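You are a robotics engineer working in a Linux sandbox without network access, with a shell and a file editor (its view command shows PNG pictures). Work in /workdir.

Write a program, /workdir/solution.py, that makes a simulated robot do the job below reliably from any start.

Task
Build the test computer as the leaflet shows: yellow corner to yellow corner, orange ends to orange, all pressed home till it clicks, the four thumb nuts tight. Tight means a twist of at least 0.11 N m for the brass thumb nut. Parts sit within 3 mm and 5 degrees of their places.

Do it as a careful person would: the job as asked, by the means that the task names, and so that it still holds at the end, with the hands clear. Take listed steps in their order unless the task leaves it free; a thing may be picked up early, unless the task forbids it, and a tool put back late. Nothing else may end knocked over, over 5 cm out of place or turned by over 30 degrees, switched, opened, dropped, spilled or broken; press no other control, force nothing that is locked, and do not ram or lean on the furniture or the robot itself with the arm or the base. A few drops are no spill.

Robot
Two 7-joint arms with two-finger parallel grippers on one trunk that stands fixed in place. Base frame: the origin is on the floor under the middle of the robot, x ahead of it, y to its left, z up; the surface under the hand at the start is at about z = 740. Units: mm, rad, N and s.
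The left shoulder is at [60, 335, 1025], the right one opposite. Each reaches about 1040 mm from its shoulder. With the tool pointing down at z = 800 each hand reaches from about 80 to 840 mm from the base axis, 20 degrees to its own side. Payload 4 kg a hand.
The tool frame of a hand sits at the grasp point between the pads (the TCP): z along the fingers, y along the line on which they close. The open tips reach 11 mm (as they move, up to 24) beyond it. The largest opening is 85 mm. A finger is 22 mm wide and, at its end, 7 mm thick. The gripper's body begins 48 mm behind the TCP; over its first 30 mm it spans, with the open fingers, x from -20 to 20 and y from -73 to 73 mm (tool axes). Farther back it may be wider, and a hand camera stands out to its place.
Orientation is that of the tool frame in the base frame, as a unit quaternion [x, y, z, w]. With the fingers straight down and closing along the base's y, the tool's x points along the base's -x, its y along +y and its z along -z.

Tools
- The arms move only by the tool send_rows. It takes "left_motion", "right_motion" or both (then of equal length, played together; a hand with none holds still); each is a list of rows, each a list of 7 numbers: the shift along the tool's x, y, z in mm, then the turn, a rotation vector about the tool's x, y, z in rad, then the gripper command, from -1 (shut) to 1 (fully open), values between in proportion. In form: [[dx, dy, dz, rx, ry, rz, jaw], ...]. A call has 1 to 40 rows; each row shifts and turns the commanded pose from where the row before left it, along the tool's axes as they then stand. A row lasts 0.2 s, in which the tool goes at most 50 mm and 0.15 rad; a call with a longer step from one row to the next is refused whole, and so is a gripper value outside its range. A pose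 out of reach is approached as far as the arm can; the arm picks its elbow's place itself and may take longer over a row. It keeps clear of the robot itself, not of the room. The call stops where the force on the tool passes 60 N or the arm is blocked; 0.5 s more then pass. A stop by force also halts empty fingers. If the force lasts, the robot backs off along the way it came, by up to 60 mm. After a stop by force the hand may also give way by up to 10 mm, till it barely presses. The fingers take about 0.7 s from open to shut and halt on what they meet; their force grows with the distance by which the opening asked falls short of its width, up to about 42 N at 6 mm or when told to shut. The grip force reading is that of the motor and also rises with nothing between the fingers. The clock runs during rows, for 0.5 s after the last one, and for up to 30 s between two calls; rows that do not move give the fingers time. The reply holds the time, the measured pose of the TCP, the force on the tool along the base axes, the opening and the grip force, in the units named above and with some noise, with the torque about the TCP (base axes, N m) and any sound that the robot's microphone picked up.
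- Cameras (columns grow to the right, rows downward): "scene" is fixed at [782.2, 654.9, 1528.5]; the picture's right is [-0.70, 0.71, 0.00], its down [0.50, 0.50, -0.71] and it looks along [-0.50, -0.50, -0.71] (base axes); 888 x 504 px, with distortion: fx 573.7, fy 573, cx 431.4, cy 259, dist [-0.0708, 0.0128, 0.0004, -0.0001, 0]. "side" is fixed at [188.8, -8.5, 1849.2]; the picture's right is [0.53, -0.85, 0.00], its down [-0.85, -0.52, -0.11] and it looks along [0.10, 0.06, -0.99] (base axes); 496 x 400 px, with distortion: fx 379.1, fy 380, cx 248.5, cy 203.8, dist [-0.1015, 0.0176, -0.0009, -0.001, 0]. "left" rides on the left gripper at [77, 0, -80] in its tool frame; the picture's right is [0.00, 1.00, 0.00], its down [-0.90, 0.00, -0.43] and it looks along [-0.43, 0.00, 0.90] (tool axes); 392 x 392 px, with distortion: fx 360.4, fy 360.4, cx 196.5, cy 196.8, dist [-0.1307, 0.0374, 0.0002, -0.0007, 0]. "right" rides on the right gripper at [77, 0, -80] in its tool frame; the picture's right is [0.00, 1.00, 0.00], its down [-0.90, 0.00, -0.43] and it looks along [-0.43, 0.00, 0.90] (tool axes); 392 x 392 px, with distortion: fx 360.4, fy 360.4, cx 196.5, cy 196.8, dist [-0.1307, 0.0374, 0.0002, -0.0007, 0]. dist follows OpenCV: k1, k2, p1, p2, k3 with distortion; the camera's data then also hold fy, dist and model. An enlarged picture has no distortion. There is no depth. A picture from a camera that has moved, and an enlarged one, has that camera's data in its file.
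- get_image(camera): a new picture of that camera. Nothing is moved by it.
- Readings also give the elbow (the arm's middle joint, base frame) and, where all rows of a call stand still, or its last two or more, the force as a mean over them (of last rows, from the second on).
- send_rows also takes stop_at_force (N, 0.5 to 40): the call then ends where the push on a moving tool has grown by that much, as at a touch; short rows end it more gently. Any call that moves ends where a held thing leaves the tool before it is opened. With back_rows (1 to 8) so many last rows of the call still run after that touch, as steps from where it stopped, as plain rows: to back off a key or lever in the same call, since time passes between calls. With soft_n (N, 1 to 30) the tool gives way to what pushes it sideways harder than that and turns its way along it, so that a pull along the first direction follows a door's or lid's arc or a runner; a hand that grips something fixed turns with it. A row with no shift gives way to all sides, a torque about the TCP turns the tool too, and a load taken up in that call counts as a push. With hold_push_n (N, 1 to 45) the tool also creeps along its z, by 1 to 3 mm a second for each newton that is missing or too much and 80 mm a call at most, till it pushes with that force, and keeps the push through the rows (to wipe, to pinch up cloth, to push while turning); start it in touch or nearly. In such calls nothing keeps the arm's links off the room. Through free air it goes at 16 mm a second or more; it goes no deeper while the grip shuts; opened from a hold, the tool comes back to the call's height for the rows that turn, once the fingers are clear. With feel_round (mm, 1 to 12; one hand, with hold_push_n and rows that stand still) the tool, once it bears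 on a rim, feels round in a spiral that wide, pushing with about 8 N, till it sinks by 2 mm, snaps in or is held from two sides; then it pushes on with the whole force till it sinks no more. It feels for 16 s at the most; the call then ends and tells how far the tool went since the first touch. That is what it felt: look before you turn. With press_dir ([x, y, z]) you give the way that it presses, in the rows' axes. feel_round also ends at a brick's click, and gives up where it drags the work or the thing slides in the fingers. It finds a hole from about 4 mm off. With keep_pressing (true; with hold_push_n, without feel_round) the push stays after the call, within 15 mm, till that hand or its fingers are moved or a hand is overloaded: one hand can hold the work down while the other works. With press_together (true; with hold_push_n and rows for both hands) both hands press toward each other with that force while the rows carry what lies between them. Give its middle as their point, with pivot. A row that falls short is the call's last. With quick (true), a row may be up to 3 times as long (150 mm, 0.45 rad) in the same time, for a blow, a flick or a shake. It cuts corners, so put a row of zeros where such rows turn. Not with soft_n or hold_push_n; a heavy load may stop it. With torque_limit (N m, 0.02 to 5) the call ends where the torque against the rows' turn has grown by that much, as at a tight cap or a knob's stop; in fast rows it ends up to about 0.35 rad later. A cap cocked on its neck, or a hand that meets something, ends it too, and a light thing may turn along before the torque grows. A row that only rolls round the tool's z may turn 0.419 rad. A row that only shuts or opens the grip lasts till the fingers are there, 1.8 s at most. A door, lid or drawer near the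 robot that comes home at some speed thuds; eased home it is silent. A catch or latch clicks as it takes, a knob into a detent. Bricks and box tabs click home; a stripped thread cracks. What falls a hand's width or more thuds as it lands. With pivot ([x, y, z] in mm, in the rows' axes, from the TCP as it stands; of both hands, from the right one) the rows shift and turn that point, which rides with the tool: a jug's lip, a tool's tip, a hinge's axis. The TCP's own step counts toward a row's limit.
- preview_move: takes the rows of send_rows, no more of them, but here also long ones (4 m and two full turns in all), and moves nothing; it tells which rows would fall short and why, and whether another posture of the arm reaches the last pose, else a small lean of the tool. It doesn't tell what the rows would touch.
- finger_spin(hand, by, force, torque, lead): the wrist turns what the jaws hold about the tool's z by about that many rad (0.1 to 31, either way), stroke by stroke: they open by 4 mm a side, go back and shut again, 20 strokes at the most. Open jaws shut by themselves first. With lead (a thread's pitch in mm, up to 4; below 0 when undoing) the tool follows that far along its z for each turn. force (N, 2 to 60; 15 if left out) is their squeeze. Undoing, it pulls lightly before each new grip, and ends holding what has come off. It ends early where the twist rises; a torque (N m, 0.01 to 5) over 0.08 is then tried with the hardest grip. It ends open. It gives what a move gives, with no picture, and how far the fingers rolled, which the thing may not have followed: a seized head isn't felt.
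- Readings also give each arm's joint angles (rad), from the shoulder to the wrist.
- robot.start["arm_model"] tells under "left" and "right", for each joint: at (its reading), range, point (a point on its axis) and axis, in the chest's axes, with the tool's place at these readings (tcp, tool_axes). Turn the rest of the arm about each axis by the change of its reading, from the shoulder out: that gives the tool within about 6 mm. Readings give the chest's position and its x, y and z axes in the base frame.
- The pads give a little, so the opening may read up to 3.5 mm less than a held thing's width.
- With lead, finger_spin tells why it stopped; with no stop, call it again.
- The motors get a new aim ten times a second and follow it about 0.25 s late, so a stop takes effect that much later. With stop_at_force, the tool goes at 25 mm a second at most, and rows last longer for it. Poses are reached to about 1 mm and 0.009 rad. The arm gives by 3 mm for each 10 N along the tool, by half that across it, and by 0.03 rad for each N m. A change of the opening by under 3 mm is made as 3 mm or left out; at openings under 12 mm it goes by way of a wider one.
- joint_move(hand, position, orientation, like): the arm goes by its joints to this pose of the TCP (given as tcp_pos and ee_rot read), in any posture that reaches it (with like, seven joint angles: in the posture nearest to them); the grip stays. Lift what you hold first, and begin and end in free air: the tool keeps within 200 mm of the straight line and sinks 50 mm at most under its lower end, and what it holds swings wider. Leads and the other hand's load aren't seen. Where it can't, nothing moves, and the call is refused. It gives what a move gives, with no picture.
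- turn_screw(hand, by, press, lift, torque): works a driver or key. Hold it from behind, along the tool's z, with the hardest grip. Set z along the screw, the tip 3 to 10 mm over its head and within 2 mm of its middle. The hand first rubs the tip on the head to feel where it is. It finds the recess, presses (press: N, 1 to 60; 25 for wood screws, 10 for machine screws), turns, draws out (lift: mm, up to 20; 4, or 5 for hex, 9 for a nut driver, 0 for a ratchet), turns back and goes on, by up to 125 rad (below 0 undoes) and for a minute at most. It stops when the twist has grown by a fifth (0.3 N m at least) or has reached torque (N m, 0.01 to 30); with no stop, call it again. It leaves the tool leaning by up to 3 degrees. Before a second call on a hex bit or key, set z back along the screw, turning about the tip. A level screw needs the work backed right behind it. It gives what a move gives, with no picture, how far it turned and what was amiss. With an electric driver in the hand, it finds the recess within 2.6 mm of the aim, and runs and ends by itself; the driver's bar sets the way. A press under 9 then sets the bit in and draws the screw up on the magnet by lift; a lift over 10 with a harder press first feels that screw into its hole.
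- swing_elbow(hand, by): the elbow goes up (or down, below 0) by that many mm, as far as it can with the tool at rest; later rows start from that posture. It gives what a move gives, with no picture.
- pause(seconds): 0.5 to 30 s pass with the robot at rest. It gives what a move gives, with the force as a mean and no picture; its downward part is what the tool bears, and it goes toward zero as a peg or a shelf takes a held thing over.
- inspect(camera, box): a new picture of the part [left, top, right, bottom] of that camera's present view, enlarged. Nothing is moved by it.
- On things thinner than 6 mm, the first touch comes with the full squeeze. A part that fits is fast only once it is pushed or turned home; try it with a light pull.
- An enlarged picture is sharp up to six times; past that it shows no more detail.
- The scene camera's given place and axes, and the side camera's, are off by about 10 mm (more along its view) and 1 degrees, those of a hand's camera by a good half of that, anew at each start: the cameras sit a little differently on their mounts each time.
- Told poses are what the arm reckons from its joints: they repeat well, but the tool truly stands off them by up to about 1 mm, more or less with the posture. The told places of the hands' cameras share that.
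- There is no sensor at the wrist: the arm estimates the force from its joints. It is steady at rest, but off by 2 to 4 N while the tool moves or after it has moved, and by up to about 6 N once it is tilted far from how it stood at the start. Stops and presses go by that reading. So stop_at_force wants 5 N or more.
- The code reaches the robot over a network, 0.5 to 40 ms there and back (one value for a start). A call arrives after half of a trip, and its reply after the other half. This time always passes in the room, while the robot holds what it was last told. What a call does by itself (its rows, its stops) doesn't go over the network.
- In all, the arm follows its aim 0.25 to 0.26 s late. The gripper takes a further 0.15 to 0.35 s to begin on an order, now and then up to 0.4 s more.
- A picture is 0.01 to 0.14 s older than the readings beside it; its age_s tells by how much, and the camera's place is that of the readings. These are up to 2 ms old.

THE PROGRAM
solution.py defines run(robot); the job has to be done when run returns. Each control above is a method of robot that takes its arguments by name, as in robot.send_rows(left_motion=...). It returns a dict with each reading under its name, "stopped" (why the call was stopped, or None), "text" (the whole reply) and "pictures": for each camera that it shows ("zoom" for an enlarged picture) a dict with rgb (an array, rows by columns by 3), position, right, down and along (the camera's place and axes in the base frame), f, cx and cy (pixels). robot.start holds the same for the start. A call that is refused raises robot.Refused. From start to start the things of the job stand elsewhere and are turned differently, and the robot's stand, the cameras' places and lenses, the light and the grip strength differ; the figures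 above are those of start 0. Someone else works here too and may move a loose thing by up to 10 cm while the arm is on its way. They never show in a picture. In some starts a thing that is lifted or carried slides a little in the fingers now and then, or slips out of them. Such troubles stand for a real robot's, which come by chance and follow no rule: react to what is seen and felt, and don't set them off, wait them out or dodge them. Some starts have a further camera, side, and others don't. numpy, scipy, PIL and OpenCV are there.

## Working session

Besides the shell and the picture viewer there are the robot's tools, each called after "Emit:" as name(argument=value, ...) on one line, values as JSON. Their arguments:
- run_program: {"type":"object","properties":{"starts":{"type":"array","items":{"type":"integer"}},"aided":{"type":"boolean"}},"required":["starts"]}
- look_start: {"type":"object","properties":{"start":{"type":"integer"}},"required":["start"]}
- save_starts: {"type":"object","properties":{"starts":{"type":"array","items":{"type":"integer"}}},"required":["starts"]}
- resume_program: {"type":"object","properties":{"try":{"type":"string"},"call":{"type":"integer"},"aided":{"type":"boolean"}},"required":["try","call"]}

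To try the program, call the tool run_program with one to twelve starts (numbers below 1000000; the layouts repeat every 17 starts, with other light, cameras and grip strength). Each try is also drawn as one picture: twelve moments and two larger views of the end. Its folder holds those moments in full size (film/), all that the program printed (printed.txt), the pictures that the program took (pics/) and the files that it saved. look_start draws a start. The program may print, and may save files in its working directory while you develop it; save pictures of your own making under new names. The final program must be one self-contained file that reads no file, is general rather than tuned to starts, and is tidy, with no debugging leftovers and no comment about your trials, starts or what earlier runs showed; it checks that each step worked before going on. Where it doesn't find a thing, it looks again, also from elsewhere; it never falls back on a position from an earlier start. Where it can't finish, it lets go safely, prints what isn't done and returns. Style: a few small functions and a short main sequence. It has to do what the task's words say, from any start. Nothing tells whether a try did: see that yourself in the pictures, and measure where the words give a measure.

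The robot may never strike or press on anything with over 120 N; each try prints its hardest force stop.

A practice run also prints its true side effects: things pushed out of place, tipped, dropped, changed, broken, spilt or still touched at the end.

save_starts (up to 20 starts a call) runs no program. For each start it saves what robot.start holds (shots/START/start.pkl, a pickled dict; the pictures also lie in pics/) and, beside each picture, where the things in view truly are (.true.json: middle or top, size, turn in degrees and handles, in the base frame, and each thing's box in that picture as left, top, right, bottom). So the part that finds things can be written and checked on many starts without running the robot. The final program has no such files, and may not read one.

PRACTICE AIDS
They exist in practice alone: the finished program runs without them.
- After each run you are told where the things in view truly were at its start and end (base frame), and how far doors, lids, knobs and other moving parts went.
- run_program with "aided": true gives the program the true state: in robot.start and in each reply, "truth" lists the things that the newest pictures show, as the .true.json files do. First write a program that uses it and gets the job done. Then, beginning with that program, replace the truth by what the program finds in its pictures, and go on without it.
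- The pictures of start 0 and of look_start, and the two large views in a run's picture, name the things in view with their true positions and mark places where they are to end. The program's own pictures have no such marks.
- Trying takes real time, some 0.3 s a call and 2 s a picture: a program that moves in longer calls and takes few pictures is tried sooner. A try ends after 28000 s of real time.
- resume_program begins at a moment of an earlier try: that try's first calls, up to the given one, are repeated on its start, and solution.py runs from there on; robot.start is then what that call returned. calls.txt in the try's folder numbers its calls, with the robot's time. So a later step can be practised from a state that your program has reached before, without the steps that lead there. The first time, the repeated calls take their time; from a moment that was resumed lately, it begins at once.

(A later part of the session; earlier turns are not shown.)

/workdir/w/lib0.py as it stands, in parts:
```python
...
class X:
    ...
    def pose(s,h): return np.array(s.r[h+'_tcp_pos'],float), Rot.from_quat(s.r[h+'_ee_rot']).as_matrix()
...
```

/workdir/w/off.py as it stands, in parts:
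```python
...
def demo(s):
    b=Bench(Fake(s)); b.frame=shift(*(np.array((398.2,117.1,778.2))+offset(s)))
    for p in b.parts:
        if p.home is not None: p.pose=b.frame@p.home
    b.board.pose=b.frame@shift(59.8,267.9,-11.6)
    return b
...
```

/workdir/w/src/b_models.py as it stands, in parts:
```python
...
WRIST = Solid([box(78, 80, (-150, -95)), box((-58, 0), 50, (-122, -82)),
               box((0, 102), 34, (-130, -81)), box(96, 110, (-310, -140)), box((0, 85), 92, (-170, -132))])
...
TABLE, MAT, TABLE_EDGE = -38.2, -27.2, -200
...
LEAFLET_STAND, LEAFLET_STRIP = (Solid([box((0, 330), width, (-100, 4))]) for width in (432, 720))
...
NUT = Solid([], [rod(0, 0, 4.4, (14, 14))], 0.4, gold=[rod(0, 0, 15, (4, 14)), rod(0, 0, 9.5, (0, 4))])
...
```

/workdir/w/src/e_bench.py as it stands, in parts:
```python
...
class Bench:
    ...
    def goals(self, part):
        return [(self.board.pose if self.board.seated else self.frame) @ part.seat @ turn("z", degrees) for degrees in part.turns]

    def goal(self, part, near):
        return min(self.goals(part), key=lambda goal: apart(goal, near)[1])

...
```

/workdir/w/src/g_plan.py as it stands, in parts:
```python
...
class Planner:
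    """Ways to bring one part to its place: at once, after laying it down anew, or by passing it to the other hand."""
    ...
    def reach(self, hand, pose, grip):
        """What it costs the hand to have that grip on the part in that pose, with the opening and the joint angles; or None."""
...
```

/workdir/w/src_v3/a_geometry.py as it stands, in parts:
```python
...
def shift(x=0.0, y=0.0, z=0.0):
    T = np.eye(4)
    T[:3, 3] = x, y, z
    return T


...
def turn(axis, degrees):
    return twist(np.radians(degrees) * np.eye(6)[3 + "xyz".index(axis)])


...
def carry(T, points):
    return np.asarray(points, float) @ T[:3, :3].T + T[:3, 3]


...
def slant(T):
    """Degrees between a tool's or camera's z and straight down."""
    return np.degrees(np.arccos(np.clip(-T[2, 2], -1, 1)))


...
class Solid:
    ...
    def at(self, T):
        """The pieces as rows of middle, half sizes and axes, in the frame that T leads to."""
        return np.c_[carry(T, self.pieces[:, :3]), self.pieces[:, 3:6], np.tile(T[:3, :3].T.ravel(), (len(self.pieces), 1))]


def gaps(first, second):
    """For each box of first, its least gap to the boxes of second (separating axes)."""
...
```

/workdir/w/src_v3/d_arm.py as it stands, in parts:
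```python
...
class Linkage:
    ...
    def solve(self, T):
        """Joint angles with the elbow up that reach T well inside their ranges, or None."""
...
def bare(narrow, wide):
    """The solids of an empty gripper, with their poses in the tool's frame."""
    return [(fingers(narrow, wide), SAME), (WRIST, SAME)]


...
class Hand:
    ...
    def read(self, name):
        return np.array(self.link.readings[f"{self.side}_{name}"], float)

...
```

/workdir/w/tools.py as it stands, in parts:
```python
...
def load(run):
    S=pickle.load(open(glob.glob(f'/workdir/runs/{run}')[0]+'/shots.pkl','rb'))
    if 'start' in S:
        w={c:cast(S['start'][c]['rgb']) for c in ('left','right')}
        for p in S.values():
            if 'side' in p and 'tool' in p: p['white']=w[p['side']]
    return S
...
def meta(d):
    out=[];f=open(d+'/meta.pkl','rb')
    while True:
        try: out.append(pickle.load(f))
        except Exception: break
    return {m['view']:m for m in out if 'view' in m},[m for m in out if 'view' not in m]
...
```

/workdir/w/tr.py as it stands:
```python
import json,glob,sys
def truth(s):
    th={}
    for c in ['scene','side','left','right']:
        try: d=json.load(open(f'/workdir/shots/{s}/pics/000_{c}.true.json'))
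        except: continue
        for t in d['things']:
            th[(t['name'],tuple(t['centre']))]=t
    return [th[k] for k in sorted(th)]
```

```bash
cd /workdir; cat w/dev.py w/pl.py w/t18.py w/t19.py w/off.py w/ed.py w/lg.sh w/rw.sh; cat w/sh.py; cat w/tools.py; ls runs | tail -30
```

```text
import pickle, time, os, sys, glob, traceback, resource
SKIP_TIGHT, STOP_AT, ONLY, CHECKPOINTS = False, 99, None, True
LOG, RAW, META = open('log.txt', 'w'), open('raw.txt', 'w'), open('meta.pkl', 'wb')
DEG = np.array([1, 1, 1, 57.2958, 57.2958, 57.2958])
CALLS, CLOCK, STATE = [0], [0.0], {}
def note(*a):
    with np.printoptions(precision=1, suppress=True, linewidth=220):
        print('[%d %.0f c%.0f]' % (CALLS[0], CLOCK[0], time.process_time()), *[round(float(x), 2) if isinstance(x, (float, np.floating)) else x for x in a], file=LOG, flush=True)
def dv(T): return untwist(T) * DEG
def record(**k): pickle.dump(k, META); META.flush()
START = int(os.getcwd().split('start')[-1].split('_')[0]) if 'start' in os.getcwd() else 0
class Spy:
    def __init__(self, robot, start=None):
        self._r, self.start, self.Refused = robot, start or robot.start, robot.Refused
    def __getattr__(self, name):
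        f = getattr(self._r, name)
        def call(**k):
            CALLS[0] += 1
            r = f(**k)
            CLOCK[0] = r.get('time_s', CLOCK[0])
            if name not in ('inspect', 'get_image'):
                side = k.get('hand') or ('left' if 'left_motion' in k else 'right')
                opts = {a: b for a, b in k.items() if 'motion' not in a}
                rows = k.get(side + '_motion', ())
                extra = [l for l in r['text'].split('\n') if l.strip() and not l.startswith(('left_', 'right_', 'time_s', 'chest'))]
                print('[%d %.1f]' % (CALLS[0], CLOCK[0]), name, side[0], len(rows), opts or '', r[side + '_tcp_pos'], 'F', r[side + '_ft_force'], 'M', r[side + '_torque'], 'w', r[side + '_width'], r[side + '_grip_force'], 'q', r[side + '_joint angles'], *extra, file=RAW, flush=True)
                if r.get('heard'): note('    heard', r['heard'])
                if r['stopped'] and 'stop_at_force' not in k and 'feel_round' not in k and name != 'finger_spin': note('    STOPPED', name, r['stopped'])
                if 'feel_round' in k: note('    feel_round', r[side + '_tcp_pos'], r[side + '_ft_force'], *[e[:400] for e in extra])
            return r
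        return call
def checkpoint(bench, label=''):
    if not CHECKPOINTS: return
    st = dict(label=label, start=bench.link.robot.start, frame=bench.frame, leaflet=(sname(bench.leaflet[0]), bench.leaflet[1]), active=bench.active and bench.active.side,
              parts=[{k: v for k, v in vars(p).items() if k in ('pose', 'seated', 'last')} for p in bench.parts],
              hands=[dict(mount=h.mount, opening=h.opening, white=h.white) for h in bench.hands])
    st['start'] = {k: ({c: {a: (b if a != 'rgb' else np.broadcast_to(np.uint8([[[100, 100, 100]]]), b.shape[:2] + (3,))[:, :, :]) for a, b in p.items()} for c, p in v.items() if c != 'x'} if k == 'pictures' else v) for k, v in st['start'].items()}
    bench.link.act('pause', seconds=0.5)
    st['calls'], st['time'] = CALLS[0], bench.link.readings['time_s']
    import gzip; pickle.dump(st, gzip.open('state_%d_%.2f.pkl' % (CALLS[0], st['time']), 'wb'))
    note('CHECKPOINT', label, 'call', CALLS[0], 'MB', resource.getrusage(0).ru_maxrss // 1000)
_Bench = Bench
def Bench(robot):
    import gzip
    t = robot.start['time_s']
    STATE['resumed'] = t >= 1
    if t < 1:
        STATE['bench'] = _Bench(Spy(robot)); return STATE['bench']
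    found = sorted(glob.glob('/workdir/runs/*_start%d/state_*.pkl' % START) + glob.glob('/workdir/runs/*_start%d_*/state_*.pkl' % START), key=lambda f: (round(abs(float(f.split('_')[-1][:-4]) - t), 1), -os.path.getmtime(f)))
    st = pickle.load(gzip.open(found[0], 'rb'))
    note('resumed', found[0], t)
    bench = STATE['bench'] = _Bench(Spy(robot, st['start']))
    bench.link.readings, bench.frame, CALLS[0] = robot.start, st['frame'], st['calls']
    for p, d in zip(bench.parts, st['parts']): vars(p).update(d)
    for h, d in zip(bench.hands, st['hands']): vars(h).update(d)
    bench.leaflet = globals()[st['leaflet'][0]], st['leaflet'][1]
    bench.active = next((h for h in bench.hands if h.side == st['active']), None)
    return bench
def sname(solid): return next((k for k, v in globals().items() if v is solid and k.isupper()), '?')
def kit(T):
    f = STATE['bench'].frame
    return T if f is None else inv(f) @ T
def brief(T): return '%s tilt %.0f' % (np.round(kit(T)[:3, 3], 1), np.degrees(np.arccos(np.clip(T[2, 2], -1, 1))))
def wrap(name, owner=None):
    def deco(g):
        f = getattr(owner, name) if owner else globals()[name]
        h = lambda *a, **k: g(f, *a, **k)
        setattr(owner, name, h) if owner else globals().__setitem__(name, h)
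    return deco
def caller(n=3):
    return sys._getframe(n).f_code.co_name
@wrap('look', Hand)
def _(f, hand, point, radius, screens=()):
    v = f(hand, point, radius, screens); v.call = CALLS[0]; STATE['view'] = v
    record(view=v.call, pose=v.pose, tool=v.tool, white=hand.white, side=hand.side, screens=[(s.pieces, T) for s, T in screens], point=point, radius=radius, width=float(hand.read('width')))
    return v
def draw(label, solid, T, views, score=0, **more):
    record(label='%d_%s' % (CALLS[0], label), solid=sname(solid), T=T, views=[getattr(v, 'call', None) for v in views], score=score, **more)
@wrap('__init__', Trouble)
def _(f, self, *a):
    f(self, *a); note('  TROUBLE', caller(), *a)
@wrap('refit')
def _(f, bench, hand, solid, T, loose, reach=1.5, without=(), axes=SAME, focus=None):
    P, sc = f(bench, hand, solid, T, loose, reach, without, axes, focus)
    m = carry(P, solid.middle) - carry(T, solid.middle)
    note('  refit', caller(), sname(solid), 'moved', m @ axes[:3, :3], dv(P @ inv(T))[3:] @ axes[:3, :3], 'score', sc)
    draw(caller() + '_' + sname(solid), solid, P, [STATE['view']], sc, T0=T)
    return P, sc
@wrap('survey')
def _(f, *a, **k):
    STATE['views'] = v = f(*a, **k)
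    if len(v) < a[3]: note('  survey', caller(), 'got', len(v), 'of', a[3])
    return v
@wrap('fit_mount')
def _(f, hand):
    M, sc = f(hand); note('mount', hand.side, dv(inv(MOUNT) @ M), sc); return M, sc
@wrap('calibrate')
def _(f, hand):
    if not STATE['resumed']: f(hand)
@wrap('find_kit')
def _(f, bench):
    if not STATE['resumed']:
        f(bench); note('kit', dv(bench.frame)); draw('kit', PLATE, bench.frame, STATE['views'])
@wrap('find_leaflet')
def _(f, bench):
    if not STATE['resumed']:
        f(bench); T = bench.leaflet[1]; note('leaflet', sname(bench.leaflet[0]), T[:3, 3], Rotation.from_matrix(T[:3, :3]).as_euler('ZYX', True), STATE['fits'][-1][1])
@wrap('take_stock')
def _(f, bench):
    if not STATE['resumed']:
        f(bench); note('STOCK', [p.name for p in bench.parts if p.pose is None])
        record(stock=[p.pose for p in bench.parts], frame=bench.frame, leaflet=(sname(bench.leaflet[0]), bench.leaflet[1]))
@wrap('fit')
def _(f, solid, T, views, *a, **k):
    r = f(solid, T, views, *a, **k); STATE.setdefault('fits', []).append(r); STATE['fits'] = STATE['fits'][-5:]; STATE['fitviews'] = views; return r
@wrap('confirm')
def _(f, bench, part):
    T = part.pose; STATE['fits'] = []; f(bench, part)
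    P, sc = max(STATE['fits'], key=lambda r: r[1], default=(T, 0))
    note('confirm', part.name, 'LOST' if part.pose is None else dv(inv(T) @ part.pose), sc)
    draw('confirm_' + sname(part.solid), part.solid, P if part.pose is None else part.pose, STATE['views'], sc, T0=T)
@wrap('recognise')
def _(f, part, views, clue):
    T, sc = f(part, views, clue)
    note('  recognise', part.name, clue.colour, '%.0f' % clue.area, np.round(carry(inv(STATE['bench'].frame), clue.spot)[:2]), len(views), 'views', sc, brief(T), 'mid', carry(T, part.solid.middle))
    draw('recognise_' + sname(part.solid), part.solid, T, views, sc, clue=tuple(clue))
    return T, sc
def smove(m): return '%s cost %.1f w %.0f open %.0f/%.0f slant at goal %.0f' % (m.hand.side, m.cost, m.grip.width, m.opening, m.release, slant(m.goal @ m.grip.pose))
@wrap('plan', Planner)
def _(f, self):
    moves, ready = f(self)
    note('  plan', self.part.name, brief(self.part.pose), 'ready' if ready else 'DETOUR', 'slant %.0f' % slant(self.part.pose @ moves[0].grip.pose), *map(smove, moves))
    return moves, ready
@wrap('feel', Hand)
def _(f, hand, T, force, stride=1.2):
    r = f(hand, T, force, stride)
    if r or caller() not in ('grasp', 'take'): note('    feel', caller(), force, r, 'short by', (hand.tool() - T)[:3, 3], 'F', hand.read('ft_force'))
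    return r
@wrap('check_hold')
def _(f, bench, hand, doubt):
    was = hand.held; STATE['fits'] = []
    try: f(bench, hand, doubt)
    finally:
        if len(STATE['fits']) > 1:
            P, sc = max(STATE['fits'][-5:], key=lambda r: r[1]); m = hand.part.solid.middle if hand.part else np.zeros(3)
            note('  side check', len(STATE['fitviews']), 'views', sc, carry(hand.held, m) - carry(was, m), dv(hand.held @ inv(was))[3:])
            if hand.part: draw('side_' + sname(hand.part.solid), hand.part.solid, P, STATE['fitviews'], sc)
@wrap('grasp')
def _(f, bench, part, move):
    f(bench, part, move); note('  grasped', part.name, 'width', float(move.hand.read('width')), 'of', move.grip.width)
@wrap('place')
def _(f, bench, hand, doubt):
    r = f(bench, hand, doubt); note('  placed, clicked', r); return r
@wrap('withdraw')
def _(f, hand, opening):
    if hand.part: note('  release', hand.part.name, brief(hand.tool() @ hand.held), 'F', hand.read('ft_force'), 'w', float(hand.read('width')))
    f(hand, opening)
@wrap('tighten')
def _(f, bench, nut):
    if not SKIP_TIGHT: f(bench, nut); note('  tight')
@wrap('build_in')
def _(f, bench, part):
    k = bench.parts.index(part)
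    if part.seated or (ONLY and k not in ONLY): return
    checkpoint(bench, 'before %d %s' % (k, part.name))
    if k >= STOP_AT: raise SystemExit
    f(bench, part)
@wrap('run')
def _(f, robot):
    try: f(robot)
    except SystemExit: pass
    except Exception: note(traceback.format_exc()); print('CRASH', traceback.format_exc()[-300:])
    note('END MB', resource.getrusage(0).ru_maxrss // 1000)
# offline planner test on recognised poses
exec(open('/workdir/w/off.py').read())
sys.path.insert(0,'/workdir/w')
from tr import truth
rec={}
for f in sorted(glob.glob('/workdir/w/rec_*.pkl'))+glob.glob('/workdir/w/new_*.pkl'): rec.update(pickle.load(open(f,'rb')))
def sm(m): return '%s c%.0f w%.0f o%.0f/%.0f g%.0f'%(m.hand.side[0],m.cost,m.grip.width,m.opening,m.release,slant(m.goal@m.grip.pose))
def setup(s):
    b=demo(s); nuts=[T for (a,n),T in rec.items() if a==s and n.startswith('nut')]
    tn=[t for t in truth(s) if t['name'].startswith('brass')]
    for k,t in zip((1,2,3,16),tn):
        c=[T for T in nuts if np.linalg.norm(carry(T,NUT.middle)-t['centre'])<5]
        b.parts[k].pose=c[0] if c else shift(*t['centre'])@turn('x',t['tilt'])@shift(*-NUT.middle)
    for k,n in ((6,'sink'),(7,'wireless'),(9,'beeper'),(13,'cooler'),(14,'fan'),(15,'card')):
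        if (s,n) in rec and s!=3 or k<10: b.parts[k].pose=rec.get((s,n),b.parts[k].pose)
    L={0:(244,13,5.8),1:(235,-55,2),2:(220,-100,1.5),3:(227,-115,2.5),4:(226,16,0),5:(226,107,-2.7),8:(231,27,4),12:(228,75,2.9),15:(233,30,4.6),16:(243,-97,5.6)}
    if s in L: b.leaflet=LEAFLET_STAND,shift(*L[s][:2],TABLE)@turn('z',L[s][2])@turn('y',-52)
    return b
def sname(solid): return next((k for k, v in globals().items() if v is solid and k.isupper()), '?')
def why(b,part,pose,grips=None,top=8,limit=81):
    things=b.things(part); out=[]
    for i,g in enumerate(part.grips):
        T=pose@g.pose
        if slant(T)>limit: continue
        worst=min(((gaps(s.at(T),o.at(P))-6*(s is WRIST)).min(),sname(o),sname(s),int(gaps(o.at(P),s.at(T)).argmin()),int(gaps(s.at(T),o.at(P)).argmin())) for s,_ in bare(g.width,g.width) for o,P in things)
        ik=''.join(h.side[0] for h in b.hands if h.arm.solve(T) is not None)
        acc=''.join(h.side[0] for h in b.hands if Planner(b,part).reach(h,pose,g))
        out.append((-worst[0]+50*(not ik),'   grip %d w%.0f slant %.0f gap %.1f %s ik %s ok %s'%(i,g.width,slant(T),worst[0],worst[1:],ik,acc)))
    for _,l in sorted(out)[:top]: print(l)
    print('   (%d grips, %d upright enough)'%(len(part.grips),len(out)))
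exec(open('/workdir/w/pl.py').read())
for s in eval(sys.argv[1]):
    b=setup(s)
    print('==',s)
    for k,p in enumerate(b.parts):
        if len(sys.argv)>2 and k not in eval(sys.argv[2]):
            p.pose=b.goals(p)[0]; p.seated=True; continue
        t0=time.time(); out=''
        try:
            for _ in range(3):
                moves,ready=Planner(b,p).plan()
                out+='[tilt %.0f sl%.0f %s]'%(np.degrees(np.arccos(np.clip(p.pose[2,2],-1,1))),slant(p.pose@moves[0].grip.pose),' > '.join(map(sm,moves)))
                p.pose=moves[-1].goal
                if ready: break
        except Trouble as e: out+=' TROUBLE %s'%e
        print('  %2d %-9s %.0fs'%(k,p.name[:9],time.time()-t0),out,flush=True)
        p.pose=b.goals(p)[0]; p.seated=True
exec(open('/workdir/w/pl.py').read())
for s,k in eval(sys.argv[1]):
    b=setup(s)
    for p in b.parts[:k]: p.pose=b.goals(p)[0]; p.seated=True
    p=b.parts[k]; print('==',s,p.name,carry(inv(b.frame)@p.pose,p.solid.middle),'low %.1f'%carry(inv(b.frame)@p.pose,p.solid.corners)[:,2].min(),'z axis',p.pose[:3,2]); n=int(os.environ.get('N',4)); why(b,p,p.pose,top=n,limit=66); os.environ.get('G') and why(b,p,b.goals(p)[0],top=n)
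exec(open('/workdir/w/tools.py').read())
class Fake:
    class Refused(Exception): pass
    def __init__(self,s): self.start=pickle.load(open(f'/workdir/shots/{s}/start.pkl','rb'))
def offset(s): return np.array({0:(0,0),3:(0,0),11:(0,0),4:(0,-150),5:(0,-150),6:(0,-150),15:(0,-150),16:(0,-200),9:(150,-350),12:(150,-450)}.get(s%17,(0,-100))+(0,))
def demo(s):
    b=Bench(Fake(s)); b.frame=shift(*(np.array((398.2,117.1,778.2))+offset(s)))
    for p in b.parts:
        if p.home is not None: p.pose=b.frame@p.home
    b.board.pose=b.frame@shift(59.8,267.9,-11.6)
    return b
def setq(b,h,q,w=85):
    T=h.arm.forward(np.array(q))[0]; r=dict(b.link.readings); r[h.side+'_joint angles']=list(q); r[h.side+'_tcp_pos']=T[:3,3]; r[h.side+'_ee_rot']=Rotation.from_matrix(T[:3,:3]).as_quat(); r[h.side+'_width']=w; b.link.readings=r
def sub(p,*pairs):
    p='/workdir/w/src/'+p if '/' not in p else p; s=open(p).read()
    for a,b in pairs:
        assert s.count(a)>=1,(p,a); s=s.replace(a,b)
    open(p,'w').write(s)
def redef(p,name,new):
    import re
    p='/workdir/w/src/'+p; s=open(p).read()
    m=re.search(r'^( *)(def|class) %s\b'%name,s,re.M); ind=m.group(1)
    e=re.search(r'\n\n+(?=%s\S)'%(' {0,%d}'%len(ind)),s[m.start():])
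    end=m.start()+e.start()+1 if e else len(s)
    open(p,'w').write(s[:m.start()]+new+s[end:])
#!/bin/bash
# lg.sh [n]: log of newest run(s)
n=$(ls /workdir/runs | tail -1 | cut -c1-3)
for d in /workdir/runs/${n}_*; do echo "== $d"; cat $d/log.txt; done
#!/bin/bash
# rw.sh [grep-pattern] : compact raw log of newest run
n=$(ls /workdir/runs | tail -1)
grep -E "${1:-.}" /workdir/runs/${2:-$n}/raw.txt | sed -E 's/q \[[^]]*\]//; s/(left|right) joints allow[^]]*\]//; s/the commanded pose now.*got//; s/the force on the tool changed by as much as was asked;/FORCE/; s/send_rows //' | cut -c1-${W:-260}
exec(open('/workdir/w/tools.py').read())
# sh.py regex cols [runglob]: montage of the drawn fits (env SC scale, PLAIN, GAIN)
ims=[];ks=[]
for d in (sorted(glob.glob('/workdir/runs/'+sys.argv[3])) if len(sys.argv)>3 else [rundir()]):
    V,D=meta(d);tag=d.split('start')[-1]
    if sys.argv[1][0]=='@':
        for c in eval(sys.argv[1][1:]):
            if c in V: ims.append(overlay(getview(d,V,c),[],1,float(os.environ.get('GAIN',1.2))));ks.append('%s %d'%(tag,c))
        continue
    for m in D:
        if 'label' in m and re.search(sys.argv[1],m['label']):
            for c in m['views']:
                ims.append(overlay(getview(d,V,c),[] if os.environ.get('PLAIN') else [(globals()[m['solid']],m['T'])],1,float(os.environ.get('GAIN',1.2))));ks.append('%s %s %.2f'%(tag,m['label'],m['score']))
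mont(ims,int(sys.argv[2]),names=ks,scale=float(os.environ.get('SC',1)));print(len(ks))
import glob,pickle,sys,os,re,time
import numpy as np
for _f in sorted(glob.glob('/workdir/w/src/[a-y]_*.py')): exec(compile(open(_f).read(),_f,'exec'))
from PIL import Image,ImageDraw
from scipy.optimize import least_squares
np.set_printoptions(precision=2,suppress=True,linewidth=200)
def load(run):
    S=pickle.load(open(glob.glob(f'/workdir/runs/{run}')[0]+'/shots.pkl','rb'))
    if 'start' in S:
        w={c:cast(S['start'][c]['rgb']) for c in ('left','right')}
        for p in S.values():
            if 'side' in p and 'tool' in p: p['white']=w[p['side']]
    return S
def mkview(p,mount=None,screens=()):
    v=View(p,p['tool']@(p['mount'] if mount is None else mount),p.get('white',np.ones(3)),screens); v.tool=p['tool']; return v
def mont(ims,cols,out='/workdir/w/a.png',names=None,scale=1):
    w=max(i.shape[1] for i in ims);h=max(i.shape[0] for i in ims)
    W=Image.new('RGB',(w*cols,h*((len(ims)+cols-1)//cols)))
    for k,i in enumerate(ims):
        im=Image.fromarray(np.ascontiguousarray(i))
        if names: ImageDraw.Draw(im).text((3,3),names[k],fill=(255,0,255))
        W.paste(im,((k%cols)*w,(k//cols)*h))
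    if scale!=1: W=W.resize((int(W.width*scale),int(W.height*scale)),Image.LANCZOS)
    W.save(out)
def overlay(v,things,k=1,gain=1):
    im=cv2.resize(np.clip(v.rgb.astype(float)*gain,0,255).astype(np.uint8),None,fx=k,fy=k,interpolation=cv2.INTER_CUBIC)
    for j,(s,T) in enumerate(things):
        for u in v.trace(s,T,v.visible_edges(s,T))[1]:
            x,y=np.round((u+.5)*k-.5).astype(int); im[y:y+1+(k>1),x:x+1+(k>1)]=[(255,0,255),(0,255,0),(0,255,255)][j%3]
    return im
def ortho(views,T,ar,br,res,tick=10,gain=1):
    "plane z=0 of frame T; image columns = frame x (ar), rows = frame y (br)"
    a=np.arange(*ar,res);b=np.arange(*br,res);A,B=np.meshgrid(a,b);P=carry(T,np.stack([A,B,A*0],-1))
    im=np.zeros(A.shape+(3,),np.uint8);best=np.full(A.shape,-1e9)
    for v in views:
        u=v.project(P);q=np.where(v.inside(u,1),-np.abs(u-v.size/2).max(-1),-2e9);m=q>best
        im[m]=sample(np.clip(v.rgb*float(gain),0,255).astype(np.uint8),u)[m];best=np.maximum(best,q)
    im=Image.fromarray(im);d=ImageDraw.Draw(im)
    xs=np.arange(np.ceil(ar[0]/tick)*tick,ar[1],tick);ys=np.arange(np.ceil(br[0]/tick)*tick,br[1],tick)
    for x in xs:
        d.text(((x-ar[0])/res-6,1),'%g'%x,fill=(255,255,0))
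        for y in ys: d.rectangle([(x-ar[0])/res,(y-br[0])/res]*2,fill=(255,0,255)); d.point([((x-ar[0])/res+i,(y-br[0])/res+j) for i,j in((1,0),(-1,0),(0,1),(0,-1))],fill=(255,0,255))
    for y in ys: d.text((1,(y-br[0])/res-5),'%g'%y,fill=(255,255,0))
    return np.array(im)
def refine(solid,groups,fixed=(),reaches=(1.5,1,.7,.5,.4,.3,.25,.2,.2),sig=1.0,freeT=True,sigT=(3,.02),flat=True):
    """groups: list of [T, views]; refine piece params (lo/hi faces) and per-group poses. returns solid, sd"""
    P=solid.drawn.copy();n=len(P);npc=len(solid.pieces);P0=P.copy()
    # params per piece: centre(3), half(3)
    for reach in reaches:
        s=Solid(P[:npc],P[npc:],solid.spacing)
        N=6*n+6*len(groups);H=np.zeros((N,N));g=np.zeros(N)
        for gi,(T,views) in enumerate(groups):
            for v in views:
                rows=v.visible_edges(s,T)
                if len(rows)<3: continue
                pts,px,nr=v.trace(s,T,rows);pc=s.drawn[rows[:,0].astype(int)]
                rows=rows.copy();rows[:,1:4]=(carry(inv(T),pts)-pc[:,:3])/np.maximum(pc[:,3:6],1e-6)
                ray=carry(inv(v.pose),pts);sc=v.f/ray[:,2].mean();win=max(reach*sc,1.5)
                miss,d=v.nearest_edges(px,nr,win)
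                pull=np.c_[nr,-(nr*ray[:,:2]).sum(1)/ray[:,2]]*v.f/ray[:,2:]@v.pose[:3,:3].T@T[:3,:3]
                J=np.zeros((len(pts),N));k=rows[:,0].astype(int);ar=np.arange(len(pts))
                for a in range(3):
                    J[ar,6*k+a]=pull[:,a]
                    J[ar,6*k+3+np.where((P[k,6]>0)&(a==1),0,a)]+=pull[:,a]*rows[:,1+a]
                J[:,6*n+6*gi:6*n+6*gi+6]=np.c_[pull,np.cross(carry(inv(T),pts),pull)]
                w=d**2/(1+(2*miss/win)**2)**2/win**2
                H+=J.T@(J*w[:,None]);g+=J.T@(w*miss)
        pr=np.full((n,6),sig**-2.)
        for k in fixed:
            if isinstance(k,tuple): pr[k[0],list(k[1:])]=1e8
            else: pr[k]=1e8
        pr[:,3:][P0[:,3:6]==0]=1e8;pr[P0[:,6]>0,4]=1e8
        pt=np.tile(np.repeat(np.array(sigT)**-2.,3),len(groups))*(1 if freeT else 1e9)
        H+=np.diag(np.r_[pr.ravel(),pt]);dP=(P-P0)[:,:6];dP[P0[:,6]>0,4]=0;g[:6*n]-=(pr*dP).ravel()
        x=np.linalg.solve(H,g)
        P[:,:6]+=x[:6*n].reshape(n,6);P[:,3:6]=np.where(P0[:,3:6]==0,0,np.abs(P[:,3:6]));r=P[:,6]>0;P[r,4]=P[r,3]
        for gi,G in enumerate(groups): G[0]=G[0]@twist(x[6*n+6*gi:][:6])
    sd=np.sqrt(np.diag(np.linalg.inv(H)))[:6*n].reshape(n,6)
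    return Solid(P[:npc],P[npc:],solid.spacing),sd
def show(s,sd=None,names=None):
    for k,p in enumerate(s.drawn):
        print('%2d %-8s %s c(%.2f, %.2f) size(%.2f, %.2f) z(%.2f, %.2f)'%(k,names[k] if names else '','rod' if p[6] else 'box',p[0],p[1],2*p[3],2*p[4],p[2]-p[5],p[2]+p[5]),'' if sd is None else 'sd %.2f'%sd[k,:5].max())
def stations(S,prefix,mount=None):
    ks=[k for k in S if re.match(prefix,k)];st=sorted({k.rsplit('_',1)[0] for k in ks})
    return {s:[mkview(S[k],mount) for k in ks if k.rsplit('_',1)[0]==s] for s in st}
DEG=np.array([1,1,1,57.2958,57.2958,57.2958])
def survey(run,side='right'):
    S=load(run);M=pickle.load(open('/workdir/w/mm.pkl','rb'))[run,side,85]
    return S,M
def sv(run,name,side='right'):
    S,M=survey(run,side);return {k:mkview(p,M) for k,p in S.items() if k.split('_')[0]==name}
import json
def rundir(pat=None):
    return sorted(glob.glob('/workdir/runs/'+(pat or '*')))[-1]
def meta(d):
    out=[];f=open(d+'/meta.pkl','rb')
    while True:
        try: out.append(pickle.load(f))
        except Exception: break
    return {m['view']:m for m in out if 'view' in m},[m for m in out if 'view' not in m]
def getview(d,V,call):
    m=V[call];calls=[int(l.split()[0]) for l in open(d+'/calls.txt') if l.split()[-1]=='inspect']
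    fs=sorted(glob.glob(d+'/pics/*_zoom.json'),key=lambda f:int(os.path.basename(f).split('_')[0]))
    f=fs[calls.index(call)-len(calls)]
    p=json.load(open(f));p['rgb']=np.array(Image.open(f[:-4]+'png').convert('RGB'))
    v=View(p,m['pose'],m['white'],[(Solid(s),T) for s,T in m['screens']]);v.tool=m['tool'];v.call=call;return v
014_start13
015_start13
016_start13
017_start13
018_start13
019_start13
020_start13
021_start13
022_start0
022_start1
022_start12
022_start15
022_start16
022_start2
022_start3
022_start4
022_start5
022_start7
022_start8
022_start9
023_start18
023_start23
023_start27
024_start17
024_start19
024_start20
024_start21
024_start22
024_start24
024_start25
```

```bash
cd /workdir; cat > w/pl.py <<'EOF'
# offline planner test on recognised poses
exec(open('/workdir/w/off.py').read())
sys.path.insert(0,'/workdir/w')
from tr import truth
rec={}
for f in sorted(glob.glob('/workdir/w/rec_*.pkl'))+glob.glob('/workdir/w/new_*.pkl'): rec.update(pickle.load(open(f,'rb')))
def sm(m): return '%s c%.0f w%.0f o%.0f/%.0f g%.0f'%(m.hand.side[0],m.cost,m.grip.width,m.opening,m.release,slant(m.goal@m.grip.pose))
def stock(s):
    c='/workdir/w/stock_%d.pkl'%s
    if os.path.exists(c): return pickle.load(open(c,'rb'))
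    for d in sorted(glob.glob('/workdir/runs/*_start*'),reverse=True):
        if int(d.split('start')[-1].split('_')[0])%17==s and os.path.exists(d+'/meta.pkl'):
            for m in meta(d)[1]:
                if 'stock' in m and all(p is not None for p in m['stock']):
                    pickle.dump(m,open(c,'wb')); return m
def setup(s):
    b=demo(s); m=stock(s)
    if m:
        b.frame=m['frame']; b.leaflet=globals()[m['leaflet'][0]],m['leaflet'][1]
        for p,T in zip(b.parts,m['stock']): p.pose=T
        return b
    nuts=[T for (a,n),T in rec.items() if a==s and n.startswith('nut')]
    tn=[t for t in truth(s) if t['name'].startswith('brass')]
    for k,t in zip((1,2,3,16),tn):
        c=[T for T in nuts if np.linalg.norm(carry(T,NUT.middle)-t['centre'])<5]
        b.parts[k].pose=c[0] if c else shift(*t['centre'])@turn('x',t['tilt'])@shift(*-NUT.middle)
    for k,n in ((6,'sink'),(7,'wireless'),(9,'beeper'),(13,'cooler'),(14,'fan'),(15,'card')):
        if (s,n) in rec and s!=3 or k<10: b.parts[k].pose=rec.get((s,n),b.parts[k].pose)
    L={0:(244,13,5.8),1:(235,-55,2),2:(220,-100,1.5),3:(227,-115,2.5),4:(226,16,0),5:(226,107,-2.7),8:(231,27,4),12:(228,75,2.9),15:(233,30,4.6),16:(243,-97,5.6)}
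    if s in L: b.leaflet=LEAFLET_STAND,shift(*L[s][:2],TABLE)@turn('z',L[s][2])@turn('y',-52)
    return b
def sname(solid): return next((k for k, v in globals().items() if v is solid and k.isupper()), '?')
def why(b,part,pose,grips=None,top=8,limit=81):
    things=b.things(part); out=[]; P_=Planner(b,part)
    for i,g in enumerate(part.grips):
        T=pose@g.pose
        if slant(T)>limit: continue
        worst=min(((gaps(s.at(T),o.at(P))-6*(s is WRIST)).min(),sname(o),sname(s),int(gaps(o.at(P),s.at(T)).argmin()),int(gaps(s.at(T),o.at(P)).argmin())) for s,_ in bare(g.width,g.width) for o,P in things)
        ik=''.join(h.side[0] for h in b.hands if h.arm.solve(T) is not None)
        acc=''.join(h.side[0] for h in b.hands if P_.reach(h,pose,g))
        out.append((-worst[0]+50*(not ik),'   grip %d w%.0f slant %.0f gap %.1f %s ik %s ok %s'%(i,g.width,slant(T),worst[0],worst[1:],ik,acc)))
    for _,l in sorted(out)[:top]: print(l)
    print('   (%d grips, %d upright enough)'%(len(part.grips),len(out)))
EOF
G=1 N=8 python3 w/t19.py '[(0,7),(2,7),(10,7)]'
```

```text
== 0 wireless module [-148.77  -95.93  -23.25] low -27.8 z axis [-0.85  0.52 -0.02]
   grip 68 w30 slant 46 gap 4.1 ('FLOORING', '?', 1, 2) ik r ok r
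   grip 80 w30 slant 39 gap 3.7 ('FLOORING', '?', 1, 3) ik r ok r
   grip 56 w30 slant 53 gap 3.3 ('FURNITURE', 'WRIST', 3, 1) ik r ok r
   grip 92 w30 slant 31 gap 3.1 ('FLOORING', '?', 1, 3) ik r ok r
   grip 94 w30 slant 31 gap 3.1 ('FLOORING', '?', 1, 10) ik r ok r
   grip 104 w30 slant 16 gap 2.2 ('FLOORING', '?', 1, 3) ik r ok r
   grip 106 w30 slant 16 gap 2.2 ('FLOORING', '?', 1, 10) ik r ok r
   grip 66 w30 slant 46 gap 1.6 ('FLOORING', '?', 1, 2) ik r ok r
   (204 grips, 42 upright enough)
   grip 8 w8 slant 0 gap 11.4 ('BOARD', '?', 0, 2) ik lr ok lr
   grip 10 w8 slant 0 gap 11.4 ('BOARD', '?', 0, 9) ik lr ok lr
   grip 114 w8 slant 30 gap 10.5 ('BOARD', '?', 5, 3) ik lr ok lr
   grip 117 w8 slant 30 gap 10.5 ('BOARD', '?', 5, 3) ik lr ok lr
   grip 2 w8 slant 15 gap 10.1 ('BOARD', '?', 5, 3) ik lr ok lr
   grip 4 w8 slant 15 gap 10.1 ('BOARD', '?', 5, 10) ik lr ok lr
   grip 139 w8 slant 45 gap 10.0 ('BOARD', '?', 0, 2) ik l ok l
   grip 143 w8 slant 45 gap 10.0 ('BOARD', '?', 0, 9) ik l ok l
   (204 grips, 180 upright enough)
== 2 wireless module [-159.72 -183.05  -23.43] low -27.9 z axis [-0.39  0.92 -0.01]
   grip 73 w30 slant 38 gap 2.8 ('FURNITURE', 'WRIST', 3, 2) ik r ok r
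   grip 85 w30 slant 30 gap 2.7 ('FLOORING', '?', 1, 10) ik r ok r
   grip 101 w30 slant 15 gap 1.9 ('FLOORING', '?', 1, 3) ik r ok r
   grip 97 w30 slant 15 gap 1.9 ('FLOORING', '?', 1, 10) ik r ok r
   grip 84 w30 slant 30 gap 1.0 ('FLOORING', '?', 1, 10) ik r ok r
   grip 96 w30 slant 15 gap 0.9 ('FLOORING', '?', 1, 10) ik r ok r
   grip 99 w30 slant 15 gap 0.9 ('FLOORING', '?', 1, 3) ik r ok r
   grip 72 w30 slant 38 gap 0.6 ('FURNITURE', 'WRIST', 3, 2) ik r ok r
   (204 grips, 42 upright enough)
   grip 10 w8 slant 0 gap 11.4 ('BOARD', '?', 0, 9) ik lr ok lr
   grip 8 w8 slant 0 gap 11.4 ('BOARD', '?', 0, 2) ik lr ok lr
   grip 114 w8 slant 30 gap 10.5 ('BOARD', '?', 5, 10) ik lr ok lr
   grip 117 w8 slant 30 gap 10.5 ('BOARD', '?', 5, 3) ik lr ok lr
   grip 2 w8 slant 15 gap 10.1 ('BOARD', '?', 5, 10) ik lr ok lr
   grip 4 w8 slant 15 gap 10.1 ('BOARD', '?', 5, 3) ik lr ok lr
   grip 139 w8 slant 45 gap 10.0 ('BOARD', '?', 0, 2) ik lr ok lr
   grip 143 w8 slant 45 gap 10.0 ('BOARD', '?', 0, 9) ik lr ok lr
   (204 grips, 180 upright enough)
== 10 wireless module [ -42.89 -432.18  -26.89] low -37.3 z axis [-1.  0.  0.]
   grip 176 w8 slant 64 gap -28.3 ('FLOORING', '?', 1, 0) ik r ok 
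   grip 178 w8 slant 64 gap -28.3 ('FLOORING', '?', 1, 0) ik r ok 
   grip 174 w8 slant 64 gap -28.7 ('FLOORING', '?', 1, 0) ik r ok 
   grip 177 w8 slant 64 gap -28.7 ('FLOORING', '?', 1, 0) ik r ok 
   grip 175 w8 slant 64 gap -29.1 ('FLOORING', '?', 1, 0) ik r ok 
   grip 179 w8 slant 64 gap -29.1 ('FLOORING', '?', 1, 0) ik r ok 
   grip 96 w30 slant 30 gap -32.4 ('FURNITURE', '?', 0, 7) ik r ok 
   grip 99 w30 slant 30 gap -32.4 ('FURNITURE', '?', 0, 14) ik r ok 
   (204 grips, 48 upright enough)
   grip 10 w8 slant 0 gap 11.4 ('BOARD', '?', 0, 9) ik lr ok lr
   grip 8 w8 slant 0 gap 11.4 ('BOARD', '?', 0, 2) ik lr ok lr
   grip 114 w8 slant 30 gap 10.5 ('BOARD', '?', 5, 3) ik lr ok lr
   grip 117 w8 slant 30 gap 10.5 ('BOARD', '?', 5, 10) ik lr ok lr
   grip 2 w8 slant 15 gap 10.1 ('BOARD', '?', 5, 10) ik lr ok lr
   grip 4 w8 slant 15 gap 10.1 ('BOARD', '?', 5, 3) ik lr ok lr
   grip 139 w8 slant 45 gap 10.0 ('BOARD', '?', 0, 3) ik lr ok lr
   grip 143 w8 slant 45 gap 10.0 ('BOARD', '?', 0, 10) ik lr ok lr
   (204 grips, 180 upright enough)
```

```bash
cd /workdir; cat > w/t20.py <<'EOF'
exec(open('/workdir/w/pl.py').read())
s,k,w=eval(sys.argv[1])
b=setup(s)
for p in b.parts[:k]: p.pose=b.goals(p)[0]; p.seated=True
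p=b.parts[k]
for goal in b.goals(p)[:1]:
    things=b.things(p); P_=Planner(b,p)
    for i,g in enumerate(p.grips):
        T=goal@g.pose
        if abs(g.width-w)>1 or slant(T)>81: continue
        worst=min(((gaps(s.at(T),o.at(P))-6*(s is WRIST)).min(),sname(o),sname(s),int(gaps(o.at(P),s.at(T)).argmin()),int(gaps(s.at(T),o.at(P)).argmin())) for s,_ in bare(g.width,g.width) for o,P in things)
        ik=''.join(h.side[0] for h in b.hands if h.arm.solve(T) is not None)
        acc=''.join(h.side[0] for h in b.hands if P_.reach(h,goal,g))
        print(i,'z',T[:3,2],'x',T[:3,0],'tcp',g.pose[:3,3],'gap %.1f'%worst[0],worst[1:],'ik',ik,'ok',acc,'cost',g.cost)
EOF
python3 w/t20.py '(0,7,30)' | grep -v "cost [1-9].75"
```

```text
18 z [ 0.26 -0.   -0.97] x [-0.97  0.   -0.26] tcp [-4.33  0.   41.57] gap 4.9 ('BOARD', '?', 0, 2) ik lr ok lr cost 1.0
21 z [ 0.26 -0.   -0.97] x [ 0.97 -0.    0.26] tcp [-4.33  0.   41.57] gap 4.9 ('BOARD', '?', 0, 9) ik lr ok lr cost 1.0
24 z [-0. -0. -1.] x [-1.  0.  0.] tcp [-0.    0.   42.14] gap 5.1 ('NUT', '?', 0, 3) ik lr ok lr cost 1.0
27 z [-0. -0. -1.] x [ 1. -0. -0.] tcp [-0.    0.   42.14] gap 5.1 ('NUT', '?', 0, 10) ik lr ok lr cost 1.0
30 z [-0.26  0.   -0.97] x [-0.97  0.    0.26] tcp [ 4.33  0.   41.57] gap 1.7 ('PLATE', '?', 1, 7) ik lr ok lr cost 1.0
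33 z [-0.26  0.   -0.97] x [ 0.97 -0.   -0.26] tcp [ 4.33  0.   41.57] gap 1.7 ('PLATE', '?', 1, 14) ik lr ok lr cost 1.0
36 z [-0.5   0.   -0.87] x [-0.87  0.    0.5 ] tcp [16.22  0.   40.63] gap -9.4 ('PLATE', '?', 2, 8) ik lr ok  cost 2.0
39 z [-0.5   0.   -0.87] x [ 0.87 -0.   -0.5 ] tcp [16.22  0.   40.63] gap -9.4 ('PLATE', '?', 2, 15) ik lr ok  cost 2.0
42 z [ 0.5  -0.   -0.87] x [-0.87  0.   -0.5 ] tcp [-16.22   0.    40.63] gap -2.4 ('BOARD', '?', 0, 2) ik lr ok  cost 2.0
45 z [ 0.5  -0.   -0.87] x [ 0.87 -0.    0.5 ] tcp [-16.22   0.    40.63] gap -2.4 ('BOARD', '?', 0, 9) ik lr ok  cost 2.0
48 z [-0.62  0.   -0.79] x [-0.79  0.    0.62] tcp [17.92  0.   38.47] gap -9.5 ('PLATE', '?', 2, 8) ik lr ok  cost 2.0
51 z [-0.62  0.   -0.79] x [ 0.79 -0.   -0.62] tcp [17.92  0.   38.47] gap -9.5 ('PLATE', '?', 2, 15) ik lr ok  cost 2.0
54 z [ 0.62 -0.   -0.79] x [-0.79  0.   -0.62] tcp [-17.92   0.    38.47] gap -3.4 ('BOARD', '?', 0, 4) ik lr ok  cost 2.0
57 z [ 0.62 -0.   -0.79] x [ 0.79 -0.    0.62] tcp [-17.92   0.    38.47] gap -3.4 ('BOARD', '?', 0, 11) ik lr ok  cost 2.0
60 z [-0.71  0.   -0.71] x [-0.71  0.    0.71] tcp [19.14  0.   36.41] gap -8.0 ('PLATE', '?', 1, 7) ik l ok  cost 2.0
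63 z [-0.71  0.   -0.71] x [ 0.71 -0.   -0.71] tcp [19.14  0.   36.41] gap -8.0 ('PLATE', '?', 1, 14) ik l ok  cost 2.0
66 z [ 0.71 -0.   -0.71] x [-0.71  0.   -0.71] tcp [-19.14   0.    36.41] gap -5.2 ('BOARD', '?', 0, 4) ik lr ok  cost 2.0
69 z [ 0.71 -0.   -0.71] x [ 0.71 -0.    0.71] tcp [-19.14   0.    36.41] gap -5.2 ('BOARD', '?', 0, 11) ik r ok  cost 2.0
72 z [-0.79  0.   -0.62] x [-0.62  0.    0.79] tcp [20.11  0.   34.21] gap -8.0 ('PLATE', '?', 1, 7) ik  ok  cost 2.0
75 z [-0.79  0.   -0.62] x [ 0.62 -0.   -0.79] tcp [20.11  0.   34.21] gap -8.0 ('PLATE', '?', 1, 14) ik  ok  cost 2.0
78 z [ 0.79 -0.   -0.62] x [-0.62  0.   -0.79] tcp [-20.11   0.    34.21] gap -7.1 ('BOARD', '?', 0, 5) ik lr ok  cost 2.0
81 z [ 0.79 -0.   -0.62] x [ 0.62 -0.    0.79] tcp [-20.11   0.    34.21] gap -7.1 ('BOARD', '?', 0, 12) ik r ok  cost 2.0
84 z [-0.87  0.   -0.5 ] x [-0.5   0.    0.87] tcp [20.88  0.   31.57] gap -34.6 ('LEAFLET_STAND', 'WRIST', 0, 3) ik  ok  cost 2.0
87 z [-0.87  0.   -0.5 ] x [ 0.5  -0.   -0.87] tcp [20.88  0.   31.57] gap -34.6 ('LEAFLET_STAND', 'WRIST', 0, 3) ik  ok  cost 2.0
90 z [ 0.87 -0.   -0.5 ] x [-0.5   0.   -0.87] tcp [-20.88   0.    31.57] gap -9.1 ('BOARD', '?', 0, 5) ik lr ok  cost 2.0
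93 z [ 0.87 -0.   -0.5 ] x [ 0.5  -0.    0.87] tcp [-20.88   0.    31.57] gap -12.1 ('BOARD', 'WRIST', 0, 1) ik  ok  cost 2.0
96 z [-0.97  0.   -0.26] x [-0.26  0.    0.97] tcp [21.31  0.   26.45] gap -86.8 ('LEAFLET_STAND', 'WRIST', 0, 3) ik  ok  cost 2.0
99 z [-0.97  0.   -0.26] x [ 0.26 -0.   -0.97] tcp [21.31  0.   26.45] gap -86.8 ('LEAFLET_STAND', 'WRIST', 0, 3) ik  ok  cost 2.0
102 z [ 0.97 -0.   -0.26] x [-0.26  0.   -0.97] tcp [-21.31   0.    26.45] gap -36.5 ('PLATE', 'WRIST', 0, 2) ik lr ok  cost 2.0
105 z [ 0.97 -0.   -0.26] x [ 0.26 -0.    0.97] tcp [-21.31   0.    26.45] gap -20.1 ('BOARD', 'WRIST', 0, 0) ik l ok  cost 2.0
```

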